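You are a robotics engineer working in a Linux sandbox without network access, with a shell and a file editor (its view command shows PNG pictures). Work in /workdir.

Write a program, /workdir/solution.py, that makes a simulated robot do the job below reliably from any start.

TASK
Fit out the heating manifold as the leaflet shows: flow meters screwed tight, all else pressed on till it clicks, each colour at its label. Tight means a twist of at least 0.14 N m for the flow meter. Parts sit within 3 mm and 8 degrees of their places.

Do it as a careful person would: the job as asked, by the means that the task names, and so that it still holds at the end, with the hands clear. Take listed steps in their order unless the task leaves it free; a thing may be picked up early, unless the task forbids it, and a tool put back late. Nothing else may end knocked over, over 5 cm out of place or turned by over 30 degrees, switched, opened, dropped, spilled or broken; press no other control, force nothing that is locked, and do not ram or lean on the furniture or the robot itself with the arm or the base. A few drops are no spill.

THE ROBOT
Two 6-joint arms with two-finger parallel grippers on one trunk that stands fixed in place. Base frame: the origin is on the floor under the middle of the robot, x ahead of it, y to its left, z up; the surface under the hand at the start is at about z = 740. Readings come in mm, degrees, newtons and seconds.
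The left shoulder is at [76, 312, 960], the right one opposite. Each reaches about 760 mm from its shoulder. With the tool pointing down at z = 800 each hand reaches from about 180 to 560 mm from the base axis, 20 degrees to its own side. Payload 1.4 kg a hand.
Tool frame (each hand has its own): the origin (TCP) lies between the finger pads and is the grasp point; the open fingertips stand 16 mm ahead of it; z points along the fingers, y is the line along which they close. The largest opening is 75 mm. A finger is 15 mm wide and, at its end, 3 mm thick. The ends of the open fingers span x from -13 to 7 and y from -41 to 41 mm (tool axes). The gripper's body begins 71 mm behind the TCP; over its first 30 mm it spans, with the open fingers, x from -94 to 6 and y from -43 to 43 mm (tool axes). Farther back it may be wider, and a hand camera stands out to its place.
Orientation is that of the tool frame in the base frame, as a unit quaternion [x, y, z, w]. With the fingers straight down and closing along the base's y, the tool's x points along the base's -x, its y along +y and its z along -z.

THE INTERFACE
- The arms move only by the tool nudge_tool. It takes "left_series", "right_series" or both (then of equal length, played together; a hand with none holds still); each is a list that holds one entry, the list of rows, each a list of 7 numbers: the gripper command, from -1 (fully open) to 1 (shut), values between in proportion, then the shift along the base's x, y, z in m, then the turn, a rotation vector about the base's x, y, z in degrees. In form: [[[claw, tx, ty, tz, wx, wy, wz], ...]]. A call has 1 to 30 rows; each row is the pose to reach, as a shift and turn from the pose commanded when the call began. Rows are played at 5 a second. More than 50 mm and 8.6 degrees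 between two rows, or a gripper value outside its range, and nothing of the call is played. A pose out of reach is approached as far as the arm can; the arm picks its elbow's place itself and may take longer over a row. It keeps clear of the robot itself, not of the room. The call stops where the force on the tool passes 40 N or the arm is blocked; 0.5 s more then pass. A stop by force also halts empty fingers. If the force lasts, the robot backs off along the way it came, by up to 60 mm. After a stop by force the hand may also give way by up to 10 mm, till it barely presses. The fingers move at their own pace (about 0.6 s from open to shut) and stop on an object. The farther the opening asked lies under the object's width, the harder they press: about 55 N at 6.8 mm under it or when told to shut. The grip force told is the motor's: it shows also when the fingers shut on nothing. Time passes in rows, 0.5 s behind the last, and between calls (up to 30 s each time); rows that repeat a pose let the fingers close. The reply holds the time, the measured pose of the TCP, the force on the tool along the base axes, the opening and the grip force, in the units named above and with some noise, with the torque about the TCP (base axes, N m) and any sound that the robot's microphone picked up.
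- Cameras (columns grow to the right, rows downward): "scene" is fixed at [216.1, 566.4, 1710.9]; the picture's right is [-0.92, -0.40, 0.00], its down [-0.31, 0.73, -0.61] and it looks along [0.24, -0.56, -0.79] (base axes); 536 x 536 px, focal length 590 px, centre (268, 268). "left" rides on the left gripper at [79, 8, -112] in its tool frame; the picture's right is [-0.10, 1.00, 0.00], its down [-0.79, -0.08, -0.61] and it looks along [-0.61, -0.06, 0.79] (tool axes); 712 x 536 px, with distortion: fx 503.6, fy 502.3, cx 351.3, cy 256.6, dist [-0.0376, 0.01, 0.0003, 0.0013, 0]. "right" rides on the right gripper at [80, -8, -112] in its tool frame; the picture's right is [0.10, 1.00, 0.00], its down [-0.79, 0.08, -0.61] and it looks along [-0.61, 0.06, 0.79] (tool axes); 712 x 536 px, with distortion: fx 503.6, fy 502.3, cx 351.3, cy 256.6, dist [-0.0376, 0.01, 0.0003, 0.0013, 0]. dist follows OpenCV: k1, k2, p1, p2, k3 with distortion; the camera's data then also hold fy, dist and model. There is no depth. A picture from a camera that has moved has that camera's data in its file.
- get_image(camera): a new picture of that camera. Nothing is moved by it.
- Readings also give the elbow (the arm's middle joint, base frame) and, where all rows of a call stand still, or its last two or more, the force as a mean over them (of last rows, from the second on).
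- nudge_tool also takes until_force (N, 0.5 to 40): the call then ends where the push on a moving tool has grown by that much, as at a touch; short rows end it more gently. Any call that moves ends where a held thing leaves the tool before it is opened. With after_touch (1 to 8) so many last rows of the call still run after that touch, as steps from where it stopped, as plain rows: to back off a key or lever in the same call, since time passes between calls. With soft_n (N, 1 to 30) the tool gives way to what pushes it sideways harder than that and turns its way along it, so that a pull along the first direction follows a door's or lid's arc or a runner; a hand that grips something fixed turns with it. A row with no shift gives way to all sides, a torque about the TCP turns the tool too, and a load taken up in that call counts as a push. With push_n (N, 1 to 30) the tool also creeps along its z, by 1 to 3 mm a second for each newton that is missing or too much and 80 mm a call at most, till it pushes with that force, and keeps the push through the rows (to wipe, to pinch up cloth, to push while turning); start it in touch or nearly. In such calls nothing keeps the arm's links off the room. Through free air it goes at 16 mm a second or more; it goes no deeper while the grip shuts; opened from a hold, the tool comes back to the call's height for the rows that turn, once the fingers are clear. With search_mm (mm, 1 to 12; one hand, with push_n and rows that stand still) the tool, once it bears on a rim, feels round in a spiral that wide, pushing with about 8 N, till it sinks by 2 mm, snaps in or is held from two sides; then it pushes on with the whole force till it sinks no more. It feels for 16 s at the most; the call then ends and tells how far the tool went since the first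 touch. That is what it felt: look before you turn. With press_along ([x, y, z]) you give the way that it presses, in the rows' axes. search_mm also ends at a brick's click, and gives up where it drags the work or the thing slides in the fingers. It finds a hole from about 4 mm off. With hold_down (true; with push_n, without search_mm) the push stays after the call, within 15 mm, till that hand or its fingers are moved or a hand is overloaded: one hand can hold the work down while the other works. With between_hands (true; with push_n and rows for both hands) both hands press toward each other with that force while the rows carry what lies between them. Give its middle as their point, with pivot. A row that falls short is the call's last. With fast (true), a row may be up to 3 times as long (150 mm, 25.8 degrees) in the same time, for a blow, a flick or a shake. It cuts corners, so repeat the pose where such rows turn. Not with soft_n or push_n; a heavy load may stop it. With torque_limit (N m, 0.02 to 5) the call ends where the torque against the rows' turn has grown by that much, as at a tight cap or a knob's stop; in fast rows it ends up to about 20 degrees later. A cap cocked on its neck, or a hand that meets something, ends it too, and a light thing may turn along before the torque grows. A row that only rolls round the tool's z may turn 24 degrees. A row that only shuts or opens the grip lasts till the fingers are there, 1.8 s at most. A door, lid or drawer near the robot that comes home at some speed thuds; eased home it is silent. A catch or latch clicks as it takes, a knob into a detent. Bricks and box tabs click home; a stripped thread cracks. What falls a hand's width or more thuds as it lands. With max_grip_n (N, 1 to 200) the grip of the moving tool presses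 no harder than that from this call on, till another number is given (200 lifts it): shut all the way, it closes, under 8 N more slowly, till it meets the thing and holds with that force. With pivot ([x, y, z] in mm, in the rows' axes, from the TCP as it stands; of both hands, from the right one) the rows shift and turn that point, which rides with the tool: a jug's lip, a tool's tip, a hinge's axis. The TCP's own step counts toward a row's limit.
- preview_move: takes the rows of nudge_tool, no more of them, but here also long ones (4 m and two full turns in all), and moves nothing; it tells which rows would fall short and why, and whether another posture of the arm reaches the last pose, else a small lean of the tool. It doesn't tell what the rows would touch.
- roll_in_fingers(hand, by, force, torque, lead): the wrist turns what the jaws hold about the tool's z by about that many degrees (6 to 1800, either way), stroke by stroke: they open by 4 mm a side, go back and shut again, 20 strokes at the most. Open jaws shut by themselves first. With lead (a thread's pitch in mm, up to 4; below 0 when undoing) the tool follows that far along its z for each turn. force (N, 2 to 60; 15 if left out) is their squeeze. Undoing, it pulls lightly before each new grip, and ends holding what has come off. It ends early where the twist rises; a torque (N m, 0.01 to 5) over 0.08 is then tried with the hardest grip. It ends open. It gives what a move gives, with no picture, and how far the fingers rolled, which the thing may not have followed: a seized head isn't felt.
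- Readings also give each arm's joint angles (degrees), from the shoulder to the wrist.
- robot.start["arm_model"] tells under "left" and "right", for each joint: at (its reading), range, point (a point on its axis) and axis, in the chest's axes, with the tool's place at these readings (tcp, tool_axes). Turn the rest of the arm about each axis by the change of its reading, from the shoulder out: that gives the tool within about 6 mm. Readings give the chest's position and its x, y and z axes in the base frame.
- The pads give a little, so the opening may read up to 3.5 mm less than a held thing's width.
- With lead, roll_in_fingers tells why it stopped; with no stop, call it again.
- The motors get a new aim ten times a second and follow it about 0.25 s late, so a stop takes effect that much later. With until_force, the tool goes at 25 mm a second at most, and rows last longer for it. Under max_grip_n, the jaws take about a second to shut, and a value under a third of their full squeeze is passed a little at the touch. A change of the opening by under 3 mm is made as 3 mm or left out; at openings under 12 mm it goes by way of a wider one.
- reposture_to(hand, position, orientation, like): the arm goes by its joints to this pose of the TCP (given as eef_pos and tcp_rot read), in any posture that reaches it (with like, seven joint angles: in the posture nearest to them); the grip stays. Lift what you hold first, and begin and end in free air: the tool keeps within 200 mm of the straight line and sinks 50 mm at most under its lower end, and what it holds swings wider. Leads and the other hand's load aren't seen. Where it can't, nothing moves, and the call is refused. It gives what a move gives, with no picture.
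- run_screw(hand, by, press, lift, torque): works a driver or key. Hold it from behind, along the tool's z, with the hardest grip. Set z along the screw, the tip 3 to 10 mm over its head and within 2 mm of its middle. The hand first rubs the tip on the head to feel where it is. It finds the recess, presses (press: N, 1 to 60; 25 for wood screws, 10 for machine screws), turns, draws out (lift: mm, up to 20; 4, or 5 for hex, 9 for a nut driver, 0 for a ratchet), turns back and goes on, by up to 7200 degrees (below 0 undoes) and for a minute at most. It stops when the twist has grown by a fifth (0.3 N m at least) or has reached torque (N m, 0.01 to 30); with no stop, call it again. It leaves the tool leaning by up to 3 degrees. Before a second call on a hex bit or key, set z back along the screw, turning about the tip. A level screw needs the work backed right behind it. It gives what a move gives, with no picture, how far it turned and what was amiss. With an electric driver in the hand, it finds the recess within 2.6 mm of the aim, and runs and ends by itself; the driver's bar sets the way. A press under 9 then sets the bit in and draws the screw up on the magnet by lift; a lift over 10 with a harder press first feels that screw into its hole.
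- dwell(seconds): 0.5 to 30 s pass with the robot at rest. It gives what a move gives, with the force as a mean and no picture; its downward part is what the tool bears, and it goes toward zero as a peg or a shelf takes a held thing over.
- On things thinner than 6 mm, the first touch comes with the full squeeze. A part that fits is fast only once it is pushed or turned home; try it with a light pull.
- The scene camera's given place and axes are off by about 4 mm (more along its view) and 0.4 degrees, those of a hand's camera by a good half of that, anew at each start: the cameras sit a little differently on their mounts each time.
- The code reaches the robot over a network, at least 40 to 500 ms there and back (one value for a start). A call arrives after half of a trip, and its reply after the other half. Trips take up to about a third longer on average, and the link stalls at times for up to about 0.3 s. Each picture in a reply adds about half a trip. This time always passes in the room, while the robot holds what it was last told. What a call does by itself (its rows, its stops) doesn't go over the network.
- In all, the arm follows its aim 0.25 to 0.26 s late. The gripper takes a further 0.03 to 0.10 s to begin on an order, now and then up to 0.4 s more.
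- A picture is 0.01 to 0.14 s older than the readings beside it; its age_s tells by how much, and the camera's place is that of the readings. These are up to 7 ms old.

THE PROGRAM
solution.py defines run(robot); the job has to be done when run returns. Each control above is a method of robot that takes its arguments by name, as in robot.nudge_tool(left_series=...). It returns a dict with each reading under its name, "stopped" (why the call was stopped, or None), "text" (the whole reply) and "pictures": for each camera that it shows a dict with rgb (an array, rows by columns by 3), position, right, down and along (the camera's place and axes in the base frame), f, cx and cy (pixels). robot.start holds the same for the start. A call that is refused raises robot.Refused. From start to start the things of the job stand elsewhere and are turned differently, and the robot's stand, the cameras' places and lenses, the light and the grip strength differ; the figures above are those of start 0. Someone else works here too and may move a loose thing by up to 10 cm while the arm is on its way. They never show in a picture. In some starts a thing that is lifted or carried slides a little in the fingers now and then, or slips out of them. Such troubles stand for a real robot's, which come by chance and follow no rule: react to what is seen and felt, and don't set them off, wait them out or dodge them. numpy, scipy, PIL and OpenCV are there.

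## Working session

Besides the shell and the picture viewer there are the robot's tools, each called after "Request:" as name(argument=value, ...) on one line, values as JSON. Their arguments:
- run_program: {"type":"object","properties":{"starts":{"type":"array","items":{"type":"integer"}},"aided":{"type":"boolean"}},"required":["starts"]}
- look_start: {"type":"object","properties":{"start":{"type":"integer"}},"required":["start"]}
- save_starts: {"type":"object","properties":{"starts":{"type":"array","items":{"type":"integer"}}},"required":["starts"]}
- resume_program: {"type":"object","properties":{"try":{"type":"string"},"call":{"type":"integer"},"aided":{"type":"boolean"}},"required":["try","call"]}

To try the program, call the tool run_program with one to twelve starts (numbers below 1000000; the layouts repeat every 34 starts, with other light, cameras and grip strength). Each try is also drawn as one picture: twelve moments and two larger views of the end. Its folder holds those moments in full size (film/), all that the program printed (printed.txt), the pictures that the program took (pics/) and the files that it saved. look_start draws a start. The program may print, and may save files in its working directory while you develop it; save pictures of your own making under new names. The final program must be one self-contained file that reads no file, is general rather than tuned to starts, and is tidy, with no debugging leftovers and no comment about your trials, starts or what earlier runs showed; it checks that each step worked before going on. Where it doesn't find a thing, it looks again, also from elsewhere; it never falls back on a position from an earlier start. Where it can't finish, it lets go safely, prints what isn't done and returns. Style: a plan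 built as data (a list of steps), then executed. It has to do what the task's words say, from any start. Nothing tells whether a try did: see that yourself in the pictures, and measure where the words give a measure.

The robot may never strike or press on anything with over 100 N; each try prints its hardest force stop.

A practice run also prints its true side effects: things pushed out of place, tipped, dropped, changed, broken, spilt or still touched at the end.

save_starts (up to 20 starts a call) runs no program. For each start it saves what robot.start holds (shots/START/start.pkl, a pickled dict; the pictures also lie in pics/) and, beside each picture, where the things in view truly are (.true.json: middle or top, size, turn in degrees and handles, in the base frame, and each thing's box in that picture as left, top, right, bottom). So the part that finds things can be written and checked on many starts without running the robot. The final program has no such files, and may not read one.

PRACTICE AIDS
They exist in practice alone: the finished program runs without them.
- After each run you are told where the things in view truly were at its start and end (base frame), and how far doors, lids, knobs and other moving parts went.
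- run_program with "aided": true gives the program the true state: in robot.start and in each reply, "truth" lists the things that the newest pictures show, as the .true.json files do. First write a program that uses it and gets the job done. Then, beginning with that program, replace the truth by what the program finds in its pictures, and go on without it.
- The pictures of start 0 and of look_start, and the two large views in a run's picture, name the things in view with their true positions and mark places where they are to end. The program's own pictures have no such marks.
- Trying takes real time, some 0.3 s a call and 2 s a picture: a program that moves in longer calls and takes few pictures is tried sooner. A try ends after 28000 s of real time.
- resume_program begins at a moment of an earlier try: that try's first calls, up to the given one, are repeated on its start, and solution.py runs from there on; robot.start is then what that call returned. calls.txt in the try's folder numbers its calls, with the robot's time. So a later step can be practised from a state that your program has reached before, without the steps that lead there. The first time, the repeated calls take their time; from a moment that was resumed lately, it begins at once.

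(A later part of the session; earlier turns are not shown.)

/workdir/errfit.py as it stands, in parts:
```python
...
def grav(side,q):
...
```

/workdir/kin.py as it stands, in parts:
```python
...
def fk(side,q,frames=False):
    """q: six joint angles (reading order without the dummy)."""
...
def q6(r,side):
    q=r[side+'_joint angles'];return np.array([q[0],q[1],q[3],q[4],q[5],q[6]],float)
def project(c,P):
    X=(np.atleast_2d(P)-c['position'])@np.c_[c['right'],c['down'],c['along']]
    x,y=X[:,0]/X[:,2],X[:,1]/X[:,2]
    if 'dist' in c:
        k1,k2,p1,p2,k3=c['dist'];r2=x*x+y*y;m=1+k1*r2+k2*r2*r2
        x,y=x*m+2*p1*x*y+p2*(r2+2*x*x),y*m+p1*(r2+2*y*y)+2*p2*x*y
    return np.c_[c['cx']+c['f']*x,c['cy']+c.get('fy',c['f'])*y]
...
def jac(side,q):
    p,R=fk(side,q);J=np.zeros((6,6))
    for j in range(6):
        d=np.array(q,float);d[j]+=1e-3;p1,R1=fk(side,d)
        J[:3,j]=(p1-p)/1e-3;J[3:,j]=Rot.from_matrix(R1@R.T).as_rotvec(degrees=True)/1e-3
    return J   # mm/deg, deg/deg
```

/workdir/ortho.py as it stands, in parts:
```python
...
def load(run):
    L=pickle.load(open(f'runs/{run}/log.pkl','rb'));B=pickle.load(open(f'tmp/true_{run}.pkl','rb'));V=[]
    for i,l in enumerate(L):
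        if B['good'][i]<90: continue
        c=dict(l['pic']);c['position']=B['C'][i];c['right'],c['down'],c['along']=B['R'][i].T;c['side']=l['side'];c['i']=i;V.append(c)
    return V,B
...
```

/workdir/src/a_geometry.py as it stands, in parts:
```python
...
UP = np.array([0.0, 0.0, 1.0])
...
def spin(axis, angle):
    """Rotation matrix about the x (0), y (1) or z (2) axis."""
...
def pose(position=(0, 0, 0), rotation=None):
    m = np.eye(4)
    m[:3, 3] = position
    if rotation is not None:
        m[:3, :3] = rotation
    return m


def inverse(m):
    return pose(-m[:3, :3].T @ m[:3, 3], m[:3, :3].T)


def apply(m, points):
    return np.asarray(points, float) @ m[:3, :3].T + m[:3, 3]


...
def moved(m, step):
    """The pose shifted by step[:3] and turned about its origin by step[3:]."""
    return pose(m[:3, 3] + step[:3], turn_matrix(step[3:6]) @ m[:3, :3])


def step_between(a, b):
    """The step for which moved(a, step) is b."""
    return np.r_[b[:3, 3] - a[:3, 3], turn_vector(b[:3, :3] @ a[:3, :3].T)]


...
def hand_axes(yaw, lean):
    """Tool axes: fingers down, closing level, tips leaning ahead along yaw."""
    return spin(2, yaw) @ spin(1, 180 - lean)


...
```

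```bash
cd /workdir && cat > tmp/t1.py <<'E'
import pickle,numpy as np,sys
sys.path.insert(0,'.')
from kin import *
np.set_printoptions(precision=2,suppress=True,linewidth=190,floatmode='fixed')
LOG,pics=pickle.load(open('runs/006_start0/log.pkl','rb'))
KP=np.array([80,80,80,10,10,10.])
S=[l for l in LOG if l['tag']=='step']
q0=S[0]['cmd']
for l in S[::2]:
    q=q6(l['r'],'left');J=jac('left',q);Jm=np.r_[J[:3]*180/np.pi/1000,J[3:]]
    tau=Jm.T@np.r_[l['r']['left_ft_force'],l['r']['left_ft_torque']]
    print((l['cmd']-q0)[0].round(1),(q-q0).round(1),'| tau',tau,'| K lag',KP*np.radians(q-l['cmd']))
print(S[3]['r']['text'])
print(pics[0]['pic']['right'],pics[0]['pic']['position'],pics[0]['pic'].keys())
E
python tmp/t1.py
```

```text
0.0 [ 0.10  1.30 -0.70  0.80 -0.70 -0.50] | tau [ 0.39 -0.40 -1.02 -0.66 -0.17  0.06] | K lag [ 0.15  1.85 -1.03  0.14 -0.12 -0.10]
0.4 [ 0.40  1.30 -0.10  0.70 -0.00 -0.00] | tau [ 0.05  0.08 -0.67 -0.64 -0.04  0.02] | K lag [ 0.01  1.29 -0.75  0.05 -0.07 -0.08]
0.8 [0.50 1.40 0.10 0.70 0.20 0.30] | tau [ 0.20 -0.43 -0.63 -0.30 -0.12  0.01] | K lag [-0.41  0.87 -1.03 -0.02 -0.11 -0.10]
1.2 [0.80 1.40 0.80 0.70 0.70 0.80] | tau [-0.05 -0.29 -0.44 -0.23  0.02 -0.01] | K lag [-0.55  0.31 -0.61 -0.09 -0.09 -0.08]
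0.8 [0.70 1.30 0.80 0.70 0.60 0.90] | tau [-0.25  0.30  0.14 -0.03  0.11  0.00] | K lag [-0.13  0.73 -0.06 -0.02 -0.04  0.01]
0.4 [0.50 1.30 0.80 0.70 0.60 0.90] | tau [ 0.11  0.30 -0.17 -0.32 -0.07  0.03] | K lag [0.15 1.29 0.50 0.05 0.03 0.08]
0.0 [0.40 1.30 0.80 0.70 0.50 0.60] | tau [ 0.10 -0.01 -0.29 -0.23 -0.05  0.03] | K lag [0.57 1.85 1.06 0.12 0.09 0.10]
-0.4 [-0.10  1.10  0.30  0.50  0.10  0.10] | tau [ 0.09  0.38  0.40  0.16 -0.04  0.02] | K lag [0.43 2.13 0.92 0.15 0.09 0.08]
-0.8 [-0.50  0.70  0.20  0.20 -0.30 -0.30] | tau [ 0.09  0.26  0.29  0.12 -0.06  0.00] | K lag [0.43 2.13 1.34 0.17 0.09 0.08]
-1.2 [-0.80  0.30  0.10 -0.40 -0.60 -0.60] | tau [ 0.24  0.49  0.31  0.04 -0.09  0.04] | K lag [0.57 2.13 1.76 0.14 0.10 0.10]
-1.6 [-1.30 -0.30 -0.20 -0.80 -1.10 -0.90] | tau [-0.04  0.57  0.28 -0.07  0.04 -0.02] | K lag [0.43 1.85 1.90 0.14 0.09 0.11]
-2.0 [-1.70 -0.70 -0.80 -1.10 -1.40 -1.40] | tau [ 0.27  0.51  0.39  0.07 -0.07  0.01] | K lag [0.43 1.85 1.62 0.15 0.10 0.10]
-2.4 [-2.10 -1.00 -1.10 -1.60 -1.70 -1.80] | tau [ 0.57  0.60  0.21 -0.12 -0.21  0.06] | K lag [0.43 1.99 1.76 0.14 0.12 0.10]
-2.2 [-2.10 -1.20 -1.30 -2.00 -1.80 -1.90] | tau [ 0.01  0.29  0.16 -0.03  0.02  0.01] | K lag [0.15 1.43 1.20 0.03 0.07 0.04]
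-2.0 [-2.00 -1.20 -1.40 -1.90 -1.70 -1.90] | tau [ 0.00  0.14 -0.16 -0.20  0.02 -0.00] | K lag [0.01 1.15 0.78 0.01 0.05 0.01]
-1.8 [-1.90 -1.20 -1.40 -1.90 -1.70 -1.90] | tau [-0.16  0.22  0.30  0.15  0.06 -0.04] | K lag [-0.13  0.87  0.50 -0.02  0.02 -0.03]
-1.6 [-1.70 -1.20 -1.40 -1.90 -1.60 -1.90] | tau [ 0.04  0.08 -0.07 -0.12 -0.01 -0.01] | K lag [-0.13  0.59  0.22 -0.06 -0.00 -0.06]
-1.4 [-1.70 -1.20 -1.40 -1.90 -1.70 -1.80] | tau [-0.14 -0.18 -0.60 -0.43  0.07  0.00] | K lag [-0.41  0.31 -0.06 -0.09 -0.05 -0.08]
-1.2 [-1.60 -1.20 -1.40 -1.90 -1.60 -1.60] | tau [ 0.29 -0.31 -0.38 -0.21 -0.12  0.02] | K lag [-0.55  0.03 -0.33 -0.12 -0.07 -0.08]
-1.0 [-1.40 -1.20 -1.30 -1.80 -1.50 -1.40] | tau [-0.15  0.12  0.15  0.03  0.07 -0.05] | K lag [-0.55 -0.25 -0.47 -0.14 -0.09 -0.08]
-0.8 [-1.20 -1.20 -1.30 -1.80 -1.40 -1.30] | tau [ 0.06 -0.00 -0.29 -0.28 -0.02 -0.02] | K lag [-0.55 -0.53 -0.75 -0.18 -0.11 -0.10]
-0.6 [-1.00 -1.10 -1.20 -1.20 -1.20 -1.00] | tau [-0.28 -0.19 -0.21 -0.05  0.09 -0.04] | K lag [-0.55 -0.67 -0.89 -0.11 -0.11 -0.08]
-0.4 [-0.70 -1.10 -0.60 -1.20 -0.90 -0.80] | tau [-0.12 -0.24 -0.29 -0.15  0.03 -0.02] | K lag [-0.41 -0.95 -0.33 -0.14 -0.09 -0.08]
-0.2 [-0.70 -1.10 -0.60 -0.70 -0.80 -0.60] | tau [-0.17 -0.42 -0.31 -0.07  0.05 -0.05] | K lag [-0.69 -1.22 -0.61 -0.09 -0.11 -0.08]
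0.0 [-0.50 -1.10 -0.60 -0.70 -0.70 -0.40] | tau [-0.57  0.14  0.27  0.13  0.23 -0.09] | K lag [-0.69 -1.50 -0.89 -0.12 -0.12 -0.08]
0.2 [-0.30 -1.00 -0.50 -0.50 -0.50 -0.30] | tau [-0.21 -0.34 -0.53 -0.30  0.10 -0.05] | K lag [-0.69 -1.64 -1.03 -0.12 -0.12 -0.10]
0.4 [-0.10 -0.70 -0.40 -0.40 -0.10 -0.10] | tau [-0.19 -0.12 -0.17 -0.08  0.07 -0.02] | K lag [-0.69 -1.50 -1.17 -0.14 -0.09 -0.10]
0.6 [ 0.10 -0.50 -0.00 -0.20 -0.00  0.30] | tau [-0.10 -0.23 -0.25 -0.08  0.03 -0.01] | K lag [-0.69 -1.50 -0.89 -0.14 -0.11 -0.06]
0.8 [ 0.30 -0.40  0.30 -0.00  0.20  0.50] | tau [-0.04  0.27  0.41  0.19 -0.00 -0.04] | K lag [-0.69 -1.64 -0.75 -0.14 -0.11 -0.06]
1.0 [ 0.60 -0.10  0.30  0.40  0.40  0.60] | tau [ 0.29 -0.19 -0.16 -0.03 -0.14  0.01] | K lag [-0.55 -1.50 -1.03 -0.11 -0.11 -0.08]
time: 76.7
left_eef_pos: [395.4, 99.7, 891.1]
left_tcp_rot: [0.175, 0.972, -0.024, 0.156]
left_ft_force: [1.2, -0.2, 1.1]
left_ft_torque: [0.03, -0.01, -0.02]
left_finger_gap: 0.0
left_grip_force: 42.7
left_joint angles: [31.3, 21.5, 0.0, 98.9, 41.9, 93.8, 10.3]
left_elbow: [160.0, 239.0, 1206.2]
right_eef_pos: [278.5, -440.5, 1004.3]
right_tcp_rot: [-0.001, 1.0, -0.001, -0.001]
right_ft_force: [-0.8, 0.3, -2.0]
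right_ft_torque: [0.01, -0.04, 0.01]
right_finger_gap: 74.9
right_grip_force: 0.1
right_joint angles: [-28.1, 5.8, 0.0, 93.0, 81.3, 90.1, -28.2]
right_elbow: [101.0, -322.0, 1222.8]
left joints allow a turn about the tool's z of: [130.0, -110.0]
chest position: [-0.0, -0.1, 960.0]
chest axes: [[1.0, 0.0, 0.0], [0.0, 1.0, 0.0], [0.0, 0.0, 1.0]]
[-1.00 -0.06 -0.04] [ 337.50 -346.40  995.70] dict_keys(['position', 'right', 'down', 'along', 'f', 'cx', 'cy', 'fy', 'dist', 'model', 'age_s', 'rgb'])
```

```bash
cd /workdir && cat > src/b_chain.py <<'E'


# -------------------------------------------------------------- kinematics

class Chain:
    """One arm as it is drawn.  Joint vectors hold its six real joints."""

    LOW = np.array([-148.0, -88, 14, -88, 2, -118])
    HIGH = np.array([173.0, 118, 175, 88, 178, 118])
    LINKS = np.array([(20, 0, 0), (0, 0, 264), (-60, 0, 245), (0, 0, 74),
                      (0, 0, 0), (44, 0, 166.3)])
    AXES = (2, 1, 1, 1, 0, 2)
    ZERO = np.array([0, 0, 0, 0, 90, 0])
    STIFFNESS = np.radians([80, 80, 80, 10, 10, 10])    # N m per degree

    def __init__(self, side):
        hand = 1 if side == "left" else -1
        self.root = np.array([60.0, 300 * hand, 960])
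        self.sense = np.array([-hand, 1, 1, 1, -hand, -hand])

    def forward(self, q):
        """The tool's pose, and the place and the axis of each joint."""
        point, axes = self.root, np.eye(3)
        places, hinges = np.zeros((6, 3)), np.zeros((6, 3))
        for j, angle in enumerate((q - self.ZERO) * self.sense):
            places[j], hinges[j] = point, axes[:, self.AXES[j]] * self.sense[j]
            axes = axes @ spin(self.AXES[j], angle)
            point = point + axes @ self.LINKS[j]
        return pose(point, axes), places, hinges

    def tool(self, q):
        return self.forward(q)[0]

    def jacobian(self, q, point=(0, 0, 0)):
        """The step of a point of the tool for one degree of each joint."""
        tool, places, hinges = self.forward(q)
        levers = apply(tool, point) - places
        return np.vstack([np.radians(np.cross(hinges, levers)).T, hinges.T])

    def joints(self, tool):
        """The joint angles for a tool pose, or None if it is out of reach."""
        x, y, z = tool[:3, 3] - tool[:3, :3] @ self.LINKS[5] - self.root
        bearing = np.degrees(np.arctan2(y, x))
        m = spin(2, -bearing) @ tool[:3, :3]
        pitch = np.arctan2(m[0, 2], m[2, 2]) % (2 * np.pi)
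        upper, wrist = self.LINKS[1, 2], self.LINKS[3, 2]
        fore = np.linalg.norm(self.LINKS[2])
        out = np.hypot(x, y) - self.LINKS[0, 0] - wrist * np.sin(pitch)
        up = z - wrist * np.cos(pitch)
        cosine = (out**2 + up**2 - upper**2 - fore**2) / (2 * upper * fore)
        if abs(cosine) > 1:
            return None
        bend = np.arccos(cosine)
        shoulder = np.arctan2(out, up) - np.arctan2(
            fore * np.sin(bend), upper + fore * cosine)
        elbow = bend + np.arctan2(-self.LINKS[2, 0], self.LINKS[2, 2])
        q = self.ZERO + self.sense * np.degrees([
            np.radians(bearing), shoulder, elbow, pitch - shoulder - elbow,
            -np.arcsin(np.clip(m[1, 2], -1, 1)), np.arctan2(m[1, 0], m[1, 1])])
        return q if (q >= self.LOW).all() and (q <= self.HIGH).all() else None

    def weight_torques(self, q):
        """What the arm's own weight asks of each joint, roughly."""
        tool, places, hinges = self.forward(q)
        masses = [(1.4, (places[1] + places[2]) / 2, 1),
                  (1.0, (places[2] + places[3]) / 2, 2), (0.45, places[3], 2),
                  (0.4, places[4], 3),
                  (0.8, places[4] + tool[:3, :3] @ (10, 0, 60), 5)]
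        moments = sum(kg * (centre - places) * (np.arange(6) <= last)[:, None]
                      for kg, centre, last in masses)
        torques = (hinges * np.cross(moments, -0.00981 * UP)).sum(1)
        return torques * (1, 1, 1, 1, 2, 1)

    def slack(self, q):
        """How far the joints are from their limits and a stretched elbow."""
        return min((q - self.LOW - (0, 0, 10, 0, 0, 0)).min(),
                   (self.HIGH - q).min())
E
cat > build.sh <<'E'
#!/bin/bash
# usage: build.sh out files...
out=$1; shift
cat "$@" > $out
E
chmod +x build.sh
cat > tmp/t2.py <<'E'
import sys,time;sys.path.insert(0,'.')
exec(open('src/a_geometry.py').read()+open('src/b_chain.py').read())
import kin,errfit
np.set_printoptions(precision=3,suppress=True)
for side in('left','right'):
    c=Chain(side);q=np.array([20,40,80,30,70,25.])
    p,R=kin.fk(side,q);T=c.tool(q);print(abs(T-pose(p,R)).max(),c.joints(T),abs(c.jacobian(q)-kin.jac(side,q)).max(),c.weight_torques(q),errfit.grav(side,q))
t=time.time()
for i in range(1000):c.joints(T)
print(time.time()-t);t=time.time()
for i in range(1000):c.forward(q)
print(time.time()-t);t=time.time()
for i in range(1000):c.weight_torques(q)
print(time.time()-t)
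E
python tmp/t2.py
```

```text
4.263256414560601e-14 [20.000 40.000 80.000 30.000 70.000 25.000] 7.002908220443693e-05 [ 0.000 11.274  5.697  0.590  0.333 -0.038] [ 0.000 11.274  5.697  0.590  0.166 -0.038]
4.263256414560601e-14 [20.000 40.000 80.000 30.000 70.000 25.000] 7.002908220443693e-05 [ 0.000 11.274  5.697  0.590  0.333 -0.038] [ 0.000 11.274  5.697  0.590  0.166 -0.038]
0.034951210021972656
0.06505322456359863
0.12680530548095703
```

```bash
cd /workdir && mkdir -p dev && cat > dev/exp2.py <<'E'

import pickle
LOG=[]
class A:
    def __init__(s,robot,side):
        s.r=robot;s.side=side;s.c=Chain(side);s.q=np.delete(robot.start[side+'_joint angles'],2).astype(float);s.home=s.q.copy();s.g=-1
    def play(s,Q,tag=None,**kw):
        Q=list(Q)
        while Q:
            T0=s.c.tool(s.q);rows=[[s.g,*(step_between(T0,s.c.tool(x))*[.001,.001,.001,1,1,1])] for x in Q[:30]]
            r=s.r.nudge_tool(**{s.side+'_series':[rows]},**kw);s.q=np.array(Q[:30][-1]);Q=Q[30:]
        q=np.delete(r[s.side+'_joint angles'],2).astype(float)
        LOG.append(dict(tag=tag,side=s.side,cmd=s.q.copy(),q=q,p=r[s.side+'_eef_pos'],rot=r[s.side+'_tcp_rot'],st=r['stopped'],t=r['time']))
        return q
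    def goq(s,q,n=None,hold=1,tag=None):
        q=np.array(q,float);d=step_between(s.c.tool(s.q),s.c.tool(q))
        n=max(n or 1,int(np.ceil(max(np.linalg.norm(d[:3])/35,abs(q-s.q).max()/4,np.linalg.norm(d[3:])/6.5))))
        return s.play([s.q+(q-s.q)*k/n for k in range(1,n+1)]+[q]*hold,tag)
def run(robot):
    rng=np.random.default_rng(1);F=np.array([.4,1.3,1.1,.8,.6,.55])
    for side,P in(('left',[((484,62,900),-25,20),((584,62,930),-30,35),((484,-100,900),-40,42)]),('right',[((484,-100,900),60,25),((584,0,930),25,35),((350,-150,860),0,10)])):
        a=A(robot,side)
        for k,(p,yaw,lean) in enumerate(P):
            q0=a.c.joints(pose(p,hand_axes(yaw,lean)));a.goq(q0)
            for n in(1,3,8):
                for rep in range(3):
                    q=q0+rng.normal(0,.4,6);sg=np.array([1,1,-1,-1,1,1])*(-1)**rep
                    a.goq(q-sg*(F+.8),tag=('back',k,-sg));a.goq(q+sg*F,n=n,tag=('go',k,sg,n,q));a.goq(q,tag=('centre',k,sg,n,q))
            for mode in range(4):
                for rep in range(4):
                    q=q0+rng.normal(0,.6,6);sg=np.array([1,1,-1,-1,1,1])
                    amp={0:np.linspace(2.2,.6,10),1:np.linspace(2.2,.8,20),2:np.repeat(np.linspace(1.8,.8,10),2),3:np.linspace(2.2,1.2,8)}[mode]
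                    alt=(-1.)**(np.arange(len(amp))//(2 if mode==2 else 1))
                    a.goq(q);a.play([q+sg*F*x*s for x,s in zip(amp,alt)]+[q,q],tag=('dither',k,mode,q))
            for amp in(.9,1.1,1.3,1.5,1.7,2.0):
                for sgn in(1,-1):
                    q=a.play([a.q]);a.goq(q,tag=('pre',k));q=LOG[-1]['q'];sg=np.array([1,1,-1,-1,1,1])*sgn
                    a.play([q+sg*F*amp,q,q],tag=('pulse',k,amp,sg))
        a.goq(a.home)
    pickle.dump(LOG,open('log.pkl','wb'))
E
cat src/a_geometry.py src/b_chain.py dev/exp2.py > solution.py
```

```text
(no output)
```

Request:
run_program(starts=[0,3])

```text
start 0: the program crashed; ended at 639 s after 385 calls; force stops 0; side effects: none; picture: runs/007_start0/film.png
truly, at the start (base frame, mm): flow meter middle [422.0, 259.0, 777.0], turned -80.0 degrees; flow meter middle [483.0, 270.0, 777.0], turned -80.0 degrees; flow meter middle [544.0, 280.0, 777.0], turned -80.0 degrees; flow meter middle [606.0, 291.0, 777.0], turned -80.0 degrees; lock collar middle [400.0, -180.0, 750.0], turned -90.0 degrees; lock collar middle [424.0, -331.0, 750.0], turned -72.0 degrees; lock collar middle [683.0, -230.0, 750.0], turned -86.0 degrees; lock collar middle [538.0, -306.0, 750.0], turned -100.0 degrees; valve head middle [583.0, -385.0, 766.0], turned -91.0 degrees; valve head middle [334.0, -349.0, 766.0], turned -51.0 degrees; valve head middle [752.0, -348.0, 766.0], turned -75.0 degrees; valve head middle [515.0, -382.0, 766.0], turned -92.0 degrees; pipe thermometer middle [412.0, 319.0, 759.0], turned -80.0 degrees; pipe thermometer middle [473.0, 329.0, 759.0], turned -80.0 degrees; wing handle middle [464.0, -430.0, 752.0], turned -82.0 degrees; wing handle middle [513.0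, -481.0, 752.0], turned -79.0 degrees
truly, at the end (base frame, mm): flow meter middle [422.0, 259.0, 777.0], turned -80.0 degrees; flow meter middle [483.0, 270.0, 777.0], turned -80.0 degrees; flow meter middle [544.0, 280.0, 777.0], turned -80.0 degrees; flow meter middle [606.0, 291.0, 777.0], turned -80.0 degrees; lock collar middle [400.0, -180.0, 750.0], turned -90.0 degrees; lock collar middle [424.0, -331.0, 750.0], turned -72.0 degrees; lock collar middle [683.0, -230.0, 750.0], turned -86.0 degrees; valve head middle [334.0, -349.0, 766.0], turned -51.0 degrees; valve head middle [752.0, -348.0, 766.0], turned -75.0 degrees; valve head middle [515.0, -382.0, 766.0], turned -92.0 degrees; pipe thermometer middle [412.0, 319.0, 759.0], turned -80.0 degrees; pipe thermometer middle [473.0, 329.0, 759.0], turned -80.0 degrees; wing handle middle [464.0, -430.0, 752.0], turned -82.0 degrees; wing handle middle [513.0, -481.0, 752.0], turned -79.0 degrees; air vent middle [534.0, 340.0, 775.0], turned -80.0 degrees; air vent middle [595.0, 350.0, 775.0], turned -80.0 degrees
  r = _umath_linalg.det(a, signature=signature)
Traceback (most recent call last):
  File "solution.py", line 255, in run
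    q0=a.c.joints(pose(p,hand_axes(yaw,lean)));a.goq(q0)
                                               ~~~~~^^^^
  File "solution.py", line 247, in goq
    q=np.array(q,float);d=step_between(s.c.tool(s.q),s.c.tool(q))
                          ~~~~~~~~~~~~^^^^^^^^^^^^^^^^^^^^^^^^^^^
  File "solution.py", line 73, in step_between
    return np.r_[b[:3, 3] - a[:3, 3], turn_vector(b[:3, :3] @ a[:3, :3].T)]
                                      ~~~~~~~~~~~^^^^^^^^^^^^^^^^^^^^^^^^^
  File "solution.py", line 63, in turn_vector
    return Rotation.from_matrix(rotation).as_rotvec(degrees=True)
           ~~~~~~~~~~~~~~~~~~~~^^^^^^^^^^
  File "scipy/spatial/transform/_rotation.pyx", line 1159, in scipy.spatial.transform._rotation.Rotation.from_matrix
numpy.linalg.LinAlgError: SVD did not converge

start 3: the program crashed; ended at 624 s after 385 calls; force stops 0; side effects: none; picture: runs/007_start3/film.png
truly, at the start (base frame, mm): flow meter middle [343.0, 224.0, 777.0], turned -73.0 degrees; flow meter middle [402.0, 241.0, 777.0], turned -73.0 degrees; flow meter middle [462.0, 259.0, 777.0], turned -73.0 degrees; flow meter middle [521.0, 277.0, 777.0], turned -73.0 degrees; lock collar middle [344.0, -223.0, 750.0], turned -90.0 degrees; lock collar middle [449.0, -305.0, 750.0], turned -82.0 degrees; lock collar middle [547.0, -298.0, 750.0], turned -78.0 degrees; lock collar middle [715.0, -264.0, 750.0], turned -101.0 degrees; valve head middle [562.0, -397.0, 766.0], turned -81.0 degrees; valve head middle [417.0, -398.0, 766.0], turned -109.0 degrees; valve head middle [703.0, -358.0, 766.0], turned -87.0 degrees; valve head middle [488.0, -367.0, 766.0], turned -77.0 degrees; pipe thermometer middle [326.0, 281.0, 759.0], turned -73.0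 degrees; pipe thermometer middle [385.0, 299.0, 759.0], turned -73.0 degrees; wing handle middle [501.0, -478.0, 752.0], turned -79.0 degrees; wing handle middle [614.0, -465.0, 752.0], turned -73.0 degrees
truly, at the end (base frame, mm): flow meter middle [343.0, 224.0, 777.0], turned -73.0 degrees; flow meter middle [402.0, 241.0, 777.0], turned -73.0 degrees; flow meter middle [462.0, 259.0, 777.0], turned -73.0 degrees; flow meter middle [521.0, 277.0, 777.0], turned -73.0 degrees; lock collar middle [344.0, -223.0, 750.0], turned -90.0 degrees; lock collar middle [449.0, -305.0, 750.0], turned -82.0 degrees; lock collar middle [547.0, -298.0, 750.0], turned -78.0 degrees; lock collar middle [715.0, -264.0, 750.0], turned -101.0 degrees; valve head middle [562.0, -397.0, 766.0], turned -81.0 degrees; valve head middle [417.0, -398.0, 766.0], turned -109.0 degrees; valve head middle [488.0, -367.0, 766.0], turned -77.0 degrees; pipe thermometer middle [326.0, 281.0, 759.0], turned -73.0 degrees; pipe thermometer middle [385.0, 299.0, 759.0], turned -73.0 degrees; wing handle middle [501.0, -478.0, 752.0], turned -79.0 degrees; wing handle middle [614.0, -465.0, 752.0], turned -73.0 degrees; air vent middle [445.0, 317.0, 775.0], turned -73.0 degrees
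  r = _umath_linalg.det(a, signature=signature)
Traceback (most recent call last):
  File "solution.py", line 255, in run
    q0=a.c.joints(pose(p,hand_axes(yaw,lean)));a.goq(q0)
                                               ~~~~~^^^^
  File "solution.py", line 247, in goq
    q=np.array(q,float);d=step_between(s.c.tool(s.q),s.c.tool(q))
                          ~~~~~~~~~~~~^^^^^^^^^^^^^^^^^^^^^^^^^^^
  File "solution.py", line 73, in step_between
    return np.r_[b[:3, 3] - a[:3, 3], turn_vector(b[:3, :3] @ a[:3, :3].T)]
                                      ~~~~~~~~~~~^^^^^^^^^^^^^^^^^^^^^^^^^
  File "solution.py", line 63, in turn_vector
    return Rotation.from_matrix(rotation).as_rotvec(degrees=True)
           ~~~~~~~~~~~~~~~~~~~~^^^^^^^^^^
  File "scipy/spatial/transform/_rotation.pyx", line 1159, in scipy.spatial.transform._rotation.Rotation.from_matrix
numpy.linalg.LinAlgError: SVD did not converge
```

```bash
cd /workdir && sed -i 's/((484,-100,900),-40,42)/((484,-60,900),-40,42)/; s/((584,0,930),25,35)/((584,-50,930),25,35)/' dev/exp2.py && cat src/a_geometry.py src/b_chain.py dev/exp2.py > solution.py && python -c "
from solution import *
for side,P in(('left',[((484,62,900),-25,20),((584,62,930),-30,35),((484,-60,900),-40,42),((484,-100,900),-40,42)]),('right',[((484,-100,900),60,25),((584,-50,930),25,35),((350,-150,860),0,10)])):
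    for p,y,l in P: print(side,p,Chain(side).joints(pose(p,hand_axes(y,l))))
"
```

```text
left (484, 62, 900) [29.4483512  41.19832452 66.60020271 52.25696316 91.52007603  4.1810645 ]
left (584, 62, 930) [23.78820244 50.28130377 48.1347327  46.74232551 86.44174824 -5.09496536]
left (484, -60, 900) [40.38794758 38.13729242 79.29654122 20.56681947 90.2595865   0.28830321]
left (484, -100, 900) [43.85032013 44.75611792 67.9897242  25.31853045 92.57529541  2.86327458]
right (484, -100, 900) [ 23.01721664  34.39920864  78.29569113  46.87503156  75.27164589
 -34.31451462]
right (584, -50, 930) [25.56335509 52.108367   44.83560863 48.05732566 90.32312371  0.46147837]
right (350, -150, 860) [ 26.2287997   17.53193848 111.38694083  42.09301146  94.40149211
  25.88268514]
```

Request:
run_program(starts=[0])

```text
start 0: the program ran to its end; ended at 962 s after 578 calls; force stops 0; side effects: none; picture: runs/008_start0/film.png
truly, at the start (base frame, mm): flow meter middle [422.0, 259.0, 777.0], turned -80.0 degrees; flow meter middle [483.0, 270.0, 777.0], turned -80.0 degrees; flow meter middle [544.0, 280.0, 777.0], turned -80.0 degrees; flow meter middle [606.0, 291.0, 777.0], turned -80.0 degrees; lock collar middle [400.0, -180.0, 750.0], turned -90.0 degrees; lock collar middle [424.0, -331.0, 750.0], turned -72.0 degrees; lock collar middle [683.0, -230.0, 750.0], turned -86.0 degrees; lock collar middle [538.0, -306.0, 750.0], turned -100.0 degrees; valve head middle [583.0, -385.0, 766.0], turned -91.0 degrees; valve head middle [334.0, -349.0, 766.0], turned -51.0 degrees; valve head middle [752.0, -348.0, 766.0], turned -75.0 degrees; valve head middle [515.0, -382.0, 766.0], turned -92.0 degrees; pipe thermometer middle [412.0, 319.0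, 759.0], turned -80.0 degrees; pipe thermometer middle [473.0, 329.0, 759.0], turned -80.0 degrees; wing handle middle [464.0, -430.0, 752.0], turned -82.0 degrees; wing handle middle [513.0, -481.0, 752.0], turned -79.0 degrees
truly, at the end (base frame, mm): flow meter middle [422.0, 259.0, 777.0], turned -80.0 degrees; flow meter middle [483.0, 270.0, 777.0], turned -80.0 degrees; flow meter middle [544.0, 280.0, 777.0], turned -80.0 degrees; flow meter middle [606.0, 291.0, 777.0], turned -80.0 degrees; lock collar middle [400.0, -180.0, 750.0], turned -90.0 degrees; lock collar middle [424.0, -331.0, 750.0], turned -72.0 degrees; lock collar middle [683.0, -230.0, 750.0], turned -86.0 degrees; lock collar middle [538.0, -306.0, 750.0], turned -100.0 degrees; valve head middle [583.0, -385.0, 766.0], turned -91.0 degrees; valve head middle [334.0, -349.0, 766.0], turned -51.0 degrees; valve head middle [752.0, -348.0, 766.0], turned -75.0 degrees; valve head middle [515.0, -382.0, 766.0], turned -92.0 degrees; pipe thermometer middle [412.0, 319.0, 759.0], turned -80.0 degrees; pipe thermometer middle [473.0, 329.0, 759.0], turned -80.0 degrees; wing handle middle [464.0, -430.0, 752.0], turned -82.0 degrees; wing handle middle [513.0, -481.0, 752.0], turned -79.0 degrees
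```

```bash
cd /workdir && cat > tmp/t3.py <<'E'
import pickle,sys;sys.path.insert(0,'.')
from solution import *
np.set_printoptions(precision=2,suppress=True,linewidth=190,floatmode='fixed')
L=pickle.load(open('runs/008_start0/log.pkl','rb'))
E=np.array([Chain(l['side']).tool(l['q'])[:3,3]-l['p'] for l in L]);print('fk-read',E.mean(0),E.std(0))
for side in('left','right'):
  for k in range(3):
    print(side,k)
    G=[l for l in L if l['side']==side and l['tag'] and l['tag'][1]==k]
    for s in(1,-1):
        for t in('go','centre'):
            e=np.array([(l['q']-(l['cmd'] if t=='go' else l['tag'][4]))*l['tag'][2] for l in G if l['tag'][0]==t and l['tag'][2][0]==s]);print(' ',t,s,e.mean(0),e.std(0), e[::2 if s==1 else 1,2:4].T.ravel() if t=='go' else '')
for mode in range(4):
    e=np.array([l['q']-l['cmd'] for l in L if l['tag'] and l['tag'][0]=='dither' and l['tag'][2]==mode]).reshape(6,4,6);print('dither',mode,'within',e.std(1,ddof=1).mean(0),'all',e.reshape(-1,6).std(0),e.mean((0,1)))
for amp in(.9,1.1,1.3,1.5,1.7,2.0):
  for s in(1,-1):
    e=np.array([(l['q']-L[i-1]['q'])*l['tag'][3] for i,l in enumerate(L) if l['tag'] and l['tag'][0]=='pulse' and l['tag'][2]==amp and l['tag'][3][0]==s]);print('pulse',amp,s,e.mean(0),e.std(0))
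E
python tmp/t3.py
```

```text
fk-read [0.03 0.00 0.03] [0.21 0.26 0.31]
left 0
  go 1 [-0.33 -1.30 -0.92 -0.87 -0.61 -0.49] [0.14 0.10 0.24 0.16 0.21 0.10] [-0.77 -1.20 -0.73 -0.96 -0.75 -0.80]
  centre 1 [-0.02  0.02  0.21 -0.02  0.02  0.04] [0.08 0.08 0.18 0.08 0.19 0.10] 
  go -1 [-0.26 -1.67 -0.48 -1.05 -0.61 -0.57] [0.02 0.24 0.33 0.20 0.12 0.07] [-0.95 -0.23 -0.26 -0.77 -1.19 -1.20]
  centre -1 [ 0.01 -0.34  0.69 -0.22 -0.11 -0.02] [0.05 0.17 0.31 0.13 0.12 0.01] 
left 1
  go 1 [-0.30 -1.34 -0.85 -0.85 -0.57 -0.54] [0.08 0.23 0.52 0.13 0.12 0.14] [-1.39 -0.19 -0.49 -0.82 -1.01 -0.89]
  centre 1 [-0.01  0.04  0.15  0.12  0.05  0.03] [0.06 0.18 0.52 0.17 0.05 0.17] 
  go -1 [-0.36 -1.78 -0.65 -1.14 -0.84 -0.78] [0.12 0.14 0.27 0.10 0.13 0.12] [-0.68 -0.30 -0.95 -1.04 -1.27 -1.10]
  centre -1 [-0.06 -0.38  0.42 -0.27 -0.21 -0.20] [0.06 0.14 0.20 0.08 0.09 0.07] 
left 2
  go 1 [-0.37 -1.38 -1.24 -0.88 -0.77 -0.47] [0.08 0.09 0.18 0.19 0.14 0.08] [-1.20 -1.44 -1.02 -0.91 -0.79 -1.13]
  centre 1 [-0.08 -0.08 -0.07 -0.03 -0.19  0.08] [0.08 0.08 0.21 0.15 0.07 0.05] 
  go -1 [-0.29 -1.80 -0.51 -1.22 -0.67 -0.68] [0.06 0.06 0.02 0.12 0.09 0.08] [-0.53 -0.53 -0.48 -1.05 -1.29 -1.31]
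  centre -1 [-0.09 -0.53  0.59 -0.28 -0.17 -0.20] [0.06 0.04 0.02 0.09 0.09 0.09] 
right 0
  go 1 [-0.39 -1.21 -1.17 -0.73 -0.75 -0.64] [0.06 0.15 0.19 0.11 0.14 0.07] [-1.19 -0.93 -1.46 -0.62 -0.78 -0.55]
  centre 1 [-0.09  0.06 -0.05  0.12 -0.15 -0.11] [0.06 0.12 0.20 0.11 0.13 0.05] 
  go -1 [-0.17 -1.80 -1.05 -0.64 -0.71 -0.79] [0.10 0.08 0.21 0.14 0.15 0.09] [-1.12 -1.26 -0.76 -0.62 -0.49 -0.82]
  centre -1 [ 0.03 -0.50  0.05  0.16 -0.04 -0.24] [0.10 0.04 0.21 0.14 0.14 0.09] 
right 1
  go 1 [-0.30 -1.47 -1.35 -0.80 -0.78 -0.62] [0.09 0.29 0.63 0.38 0.11 0.12] [-2.21 -1.38 -1.00 -0.29 -0.93 -1.19]
  centre 1 [-0.06 -0.23 -0.32  0.08 -0.16 -0.08] [0.08 0.26 0.56 0.36 0.11 0.09] 
  go -1 [-0.22 -1.72 -0.31 -1.16 -0.61 -0.69] [0.08 0.24 0.32 0.20 0.06 0.11] [ 0.13 -0.41 -0.64 -1.35 -1.25 -0.88]
  centre -1 [ 0.02 -0.45  0.83 -0.33  0.02 -0.17] [0.03 0.28 0.34 0.17 0.08 0.14] 
right 2
  go 1 [-0.32 -1.09 -1.17 -0.68 -0.62 -0.57] [0.05 0.15 0.22 0.17 0.12 0.08] [-0.73 -1.45 -1.25 -0.98 -0.43 -0.57]
  centre 1 [-0.04  0.19 -0.10  0.16  0.01 -0.04] [0.06 0.12 0.18 0.09 0.10 0.09] 
  go -1 [-0.28 -0.95 -0.53 -0.86 -0.57 -0.68] [0.07 0.12 0.07 0.04 0.05 0.05] [-0.54 -0.44 -0.60 -0.87 -0.91 -0.82]
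  centre -1 [ 0.02  0.35  0.57 -0.03  0.03 -0.10] [0.07 0.07 0.07 0.06 0.07 0.02] 
dither 0 within [0.12 0.37 0.16 0.21 0.22 0.18] all [0.13 0.35 0.25 0.22 0.20 0.21] [ 0.07  0.27  0.28 -0.25  0.08  0.06]
dither 1 within [0.11 0.28 0.10 0.16 0.16 0.21] all [0.10 0.30 0.23 0.16 0.14 0.20] [ 0.01  0.29  0.32 -0.28  0.09  0.11]
dither 2 within [0.04 0.11 0.24 0.11 0.08 0.05] all [0.07 0.15 0.34 0.18 0.09 0.05] [-0.02  0.12  0.49 -0.19  0.01  0.09]
dither 3 within [0.11 0.33 0.21 0.17 0.16 0.22] all [0.12 0.34 0.33 0.18 0.15 0.21] [ 0.01  0.36  0.35 -0.24  0.07  0.10]
pulse 0.9 1 [ 0.02  0.00 -0.12  0.05  0.00  0.00] [0.04 0.00 0.22 0.08 0.00 0.00]
pulse 0.9 -1 [0.00 0.00 0.27 0.00 0.00 0.00] [0.00 0.00 0.27 0.00 0.00 0.00]
pulse 1.1 1 [-0.03  0.00  0.00  0.02  0.00  0.00] [0.05 0.00 0.00 0.04 0.00 0.00]
pulse 1.1 -1 [-0.02  0.00  0.13  0.00  0.00  0.00] [0.04 0.00 0.14 0.00 0.00 0.00]
pulse 1.3 1 [ 0.00 -0.02  0.00  0.03  0.00  0.00] [0.00 0.04 0.06 0.05 0.00 0.00]
pulse 1.3 -1 [0.00 0.03 0.23 0.00 0.02 0.00] [0.00 0.05 0.16 0.00 0.04 0.00]
pulse 1.5 1 [-0.02  0.00  0.03  0.10 -0.00  0.02] [0.04 0.00 0.05 0.12 0.06 0.04]
pulse 1.5 -1 [ 0.02  0.00  0.37  0.02  0.00 -0.02] [0.04 0.00 0.29 0.04 0.00 0.04]
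pulse 1.7 1 [-0.02  0.05 -0.13  0.17  0.02  0.00] [0.04 0.05 0.34 0.21 0.04 0.00]
pulse 1.7 -1 [0.02 0.00 0.53 0.07 0.03 0.00] [0.04 0.00 0.36 0.07 0.05 0.00]
pulse 2.0 1 [0.02 0.23 0.15 0.12 0.03 0.05] [0.04 0.17 0.16 0.07 0.05 0.05]
pulse 2.0 -1 [0.00 0.07 0.67 0.13 0.03 0.03] [0.06 0.11 0.07 0.11 0.05 0.05]
```

```bash
cd /workdir && cat > tmp/t4.py <<'E'
import sys,json,glob;sys.path.insert(0,'.')
from ortho import *
def things(s):
    T={}
    for f in glob.glob(f'shots/{s}/pics/*.true.json'):
        for t in json.load(open(f))['things']: T[(t['name'],*t['centre'])]=t
    return list(T.values())
if __name__=='__main__':
  out={}
  for s in(0,1,3):
    V,B=load(f'005_start{s}');T=things(s)
    if s==0: T+=[dict(name='air vent',centre=[534,340,775]),dict(name='air vent',centre=[595,350,775])]
    if s==3: T+=[dict(name='air vent',centre=[445,317,775]),dict(name='air vent',centre=[504,335,775])]
    for t in T:
        for c in V:
            P=np.array(t['centre'],float);d=P-c['position'];r=np.linalg.norm(d)
            if d@c['along']/r<.7: continue
            u=project(c,P)[0];h=int(40*503/r)
            if u[0]-h<0 or u[0]+h>711 or u[1]-h<0 or u[1]+h>535: continue
            u=u.astype(int)
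            if MASK[c['side']][u[1]-h//2:u[1]+h//2,u[0]-h//2:u[0]+h//2].min()==0: continue
            out.setdefault(t['name'],[]).append((r,s,c['i'],cv2.resize(c['rgb'][u[1]-h:u[1]+h,u[0]-h:u[0]+h],(260,260),interpolation=cv2.INTER_CUBIC)[::-1,::-1,::-1]))
  rows=[]
  for k,v in out.items():
    v.sort(key=lambda x:x[0]);v=v[:10:2] if len(v)>=10 else (v*5)[:5];print(k,len(out[k]),[(int(x[0]),x[1],x[2]) for x in v]);rows.append(np.hstack([x[3] for x in v]))
  cv2.imwrite('tmp/a.png',np.vstack(rows))
E
python tmp/t4.py
```

```text
flow meter 86 [(266, 1, 6), (276, 1, 13), (281, 1, 1), (292, 0, 39), (301, 0, 7)]
lock collar 174 [(289, 1, 76), (302, 3, 58), (311, 1, 74), (325, 1, 59), (328, 1, 58)]
valve head 113 [(278, 1, 76), (292, 1, 71), (314, 1, 84), (320, 1, 74), (320, 3, 73)]
pipe thermometer 15 [(321, 0, 39), (526, 1, 54), (583, 1, 55), (593, 0, 52), (595, 3, 55)]
wing handle 26 [(356, 3, 71), (366, 3, 45), (373, 1, 61), (384, 3, 60), (406, 1, 45)]
air vent 26 [(316, 0, 43), (324, 3, 37), (339, 0, 29), (349, 3, 41), (365, 0, 40)]
```

View /workdir/tmp/a.png

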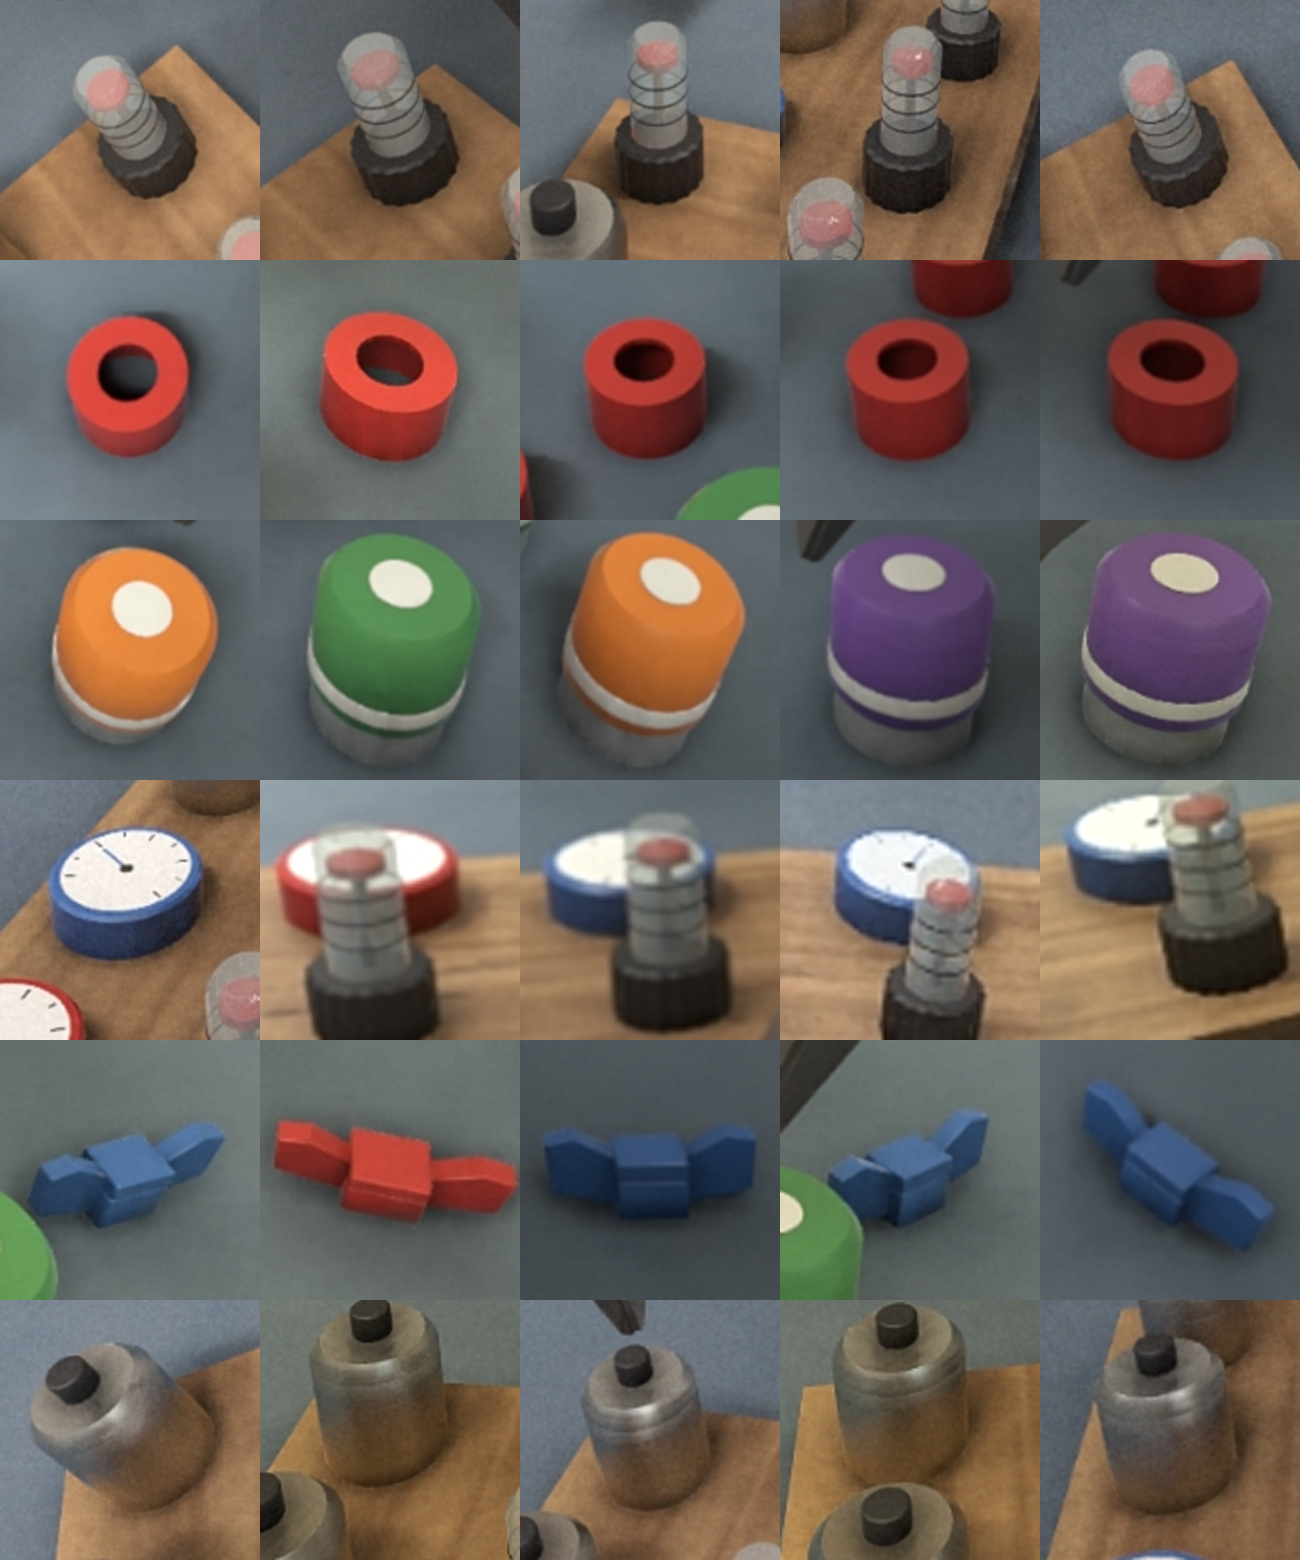

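```bash
cd /workdir && cat > tmp/t5.py <<'E'
import pickle,sys;sys.path.insert(0,'.')
from solution import *
np.set_printoptions(precision=4,suppress=True,linewidth=190)
L=pickle.load(open('runs/005_start1/log.pkl','rb'))
print(L[3]['pic']['right'],L[3]['pic']['position'],L[3]['r']['left_tcp_rot'])
for side in('left','right'):
    c=Chain(side);M=[];M2=[]
    for l in L:
        if l['side']!=side: continue
        p=l['pic'];C=pose(p['position'],np.c_[p['right'],p['down'],p['along']]);q=np.delete(l['r'][side+'_joint angles'],2)
        M.append(inverse(c.tool(q))@C)
        J=c.jacobian(q)[:3];e=l['r'][side+'_eef_pos']-c.tool(q)[:3,3];q=q+J.T@np.linalg.solve(J@J.T+np.eye(3)*8,e)
        M2.append(inverse(c.tool(q))@C)
    for M in(M,M2):
        D=np.array([step_between(M[0],m) for m in M]);print(D.std(0),moved(M[0],D.mean(0))[:3,3])
import json
for s in(0,1,2,3,4):
    d=pickle.load(open(f'shots/{s}/start.pkl','rb'))
    for side in('left','right'):
        p=d['pictures'][side];C=pose(p['position'],np.c_[p['right'],p['down'],p['along']]);m=inverse(Chain(side).tool(np.delete(d[side+'_joint angles'],2)))@C;print(side,m[:3,3].round(1),m[:3,2].round(3),p['f'],p['cx'],p['cy'],p['rgb'].shape)
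E
python tmp/t5.py
```

```text
[0.9727 0.117  0.2004] [ 466.5  169.9 1008.1] [0.626, 0.772, 0.044, 0.098]
[0.235  0.2303 0.2588 0.0526 0.0775 0.0699] [  79.3071    7.633  -112.7997]
[0.2093 0.1912 0.2414 0.0535 0.0586 0.0703] [  79.3082    7.5999 -112.7759]
[0.2718 0.4053 0.272  0.0669 0.0645 0.0721] [  79.6531   -7.8993 -113.0385]
[0.2509 0.3761 0.2038 0.0519 0.057  0.0694] [  79.641    -7.8762 -113.0547]
left [  79.7    7.8 -112.8] [-0.609 -0.058  0.791] 503.6 351.3 256.6 (536, 712, 3)
right [  78.8   -7.5 -112.8] [-0.608  0.059  0.791] 503.6 351.3 256.6 (536, 712, 3)
left [  80.     7.7 -112.9] [-0.61  -0.059  0.79 ] 503.6 351.3 256.6 (536, 712, 3)
right [  80.1   -7.9 -113. ] [-0.609  0.06   0.791] 503.6 351.3 256.6 (536, 712, 3)
left [  79.5    8.  -113.3] [-0.609 -0.057  0.791] 503.6 351.3 256.6 (536, 712, 3)
right [  78.8   -7.  -113.3] [-0.609  0.061  0.791] 503.6 351.3 256.6 (536, 712, 3)
left [  79.8    8.2 -113.4] [-0.608 -0.061  0.792] 503.6 351.3 256.6 (536, 712, 3)
right [  79.5   -7.  -113.7] [-0.609  0.058  0.791] 503.6 351.3 256.6 (536, 712, 3)
left [  79.3    8.1 -113. ] [-0.609 -0.059  0.791] 503.6 351.3 256.6 (536, 712, 3)
right [  78.9   -6.9 -113.6] [-0.61   0.06   0.791] 503.6 351.3 256.6 (536, 712, 3)
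```

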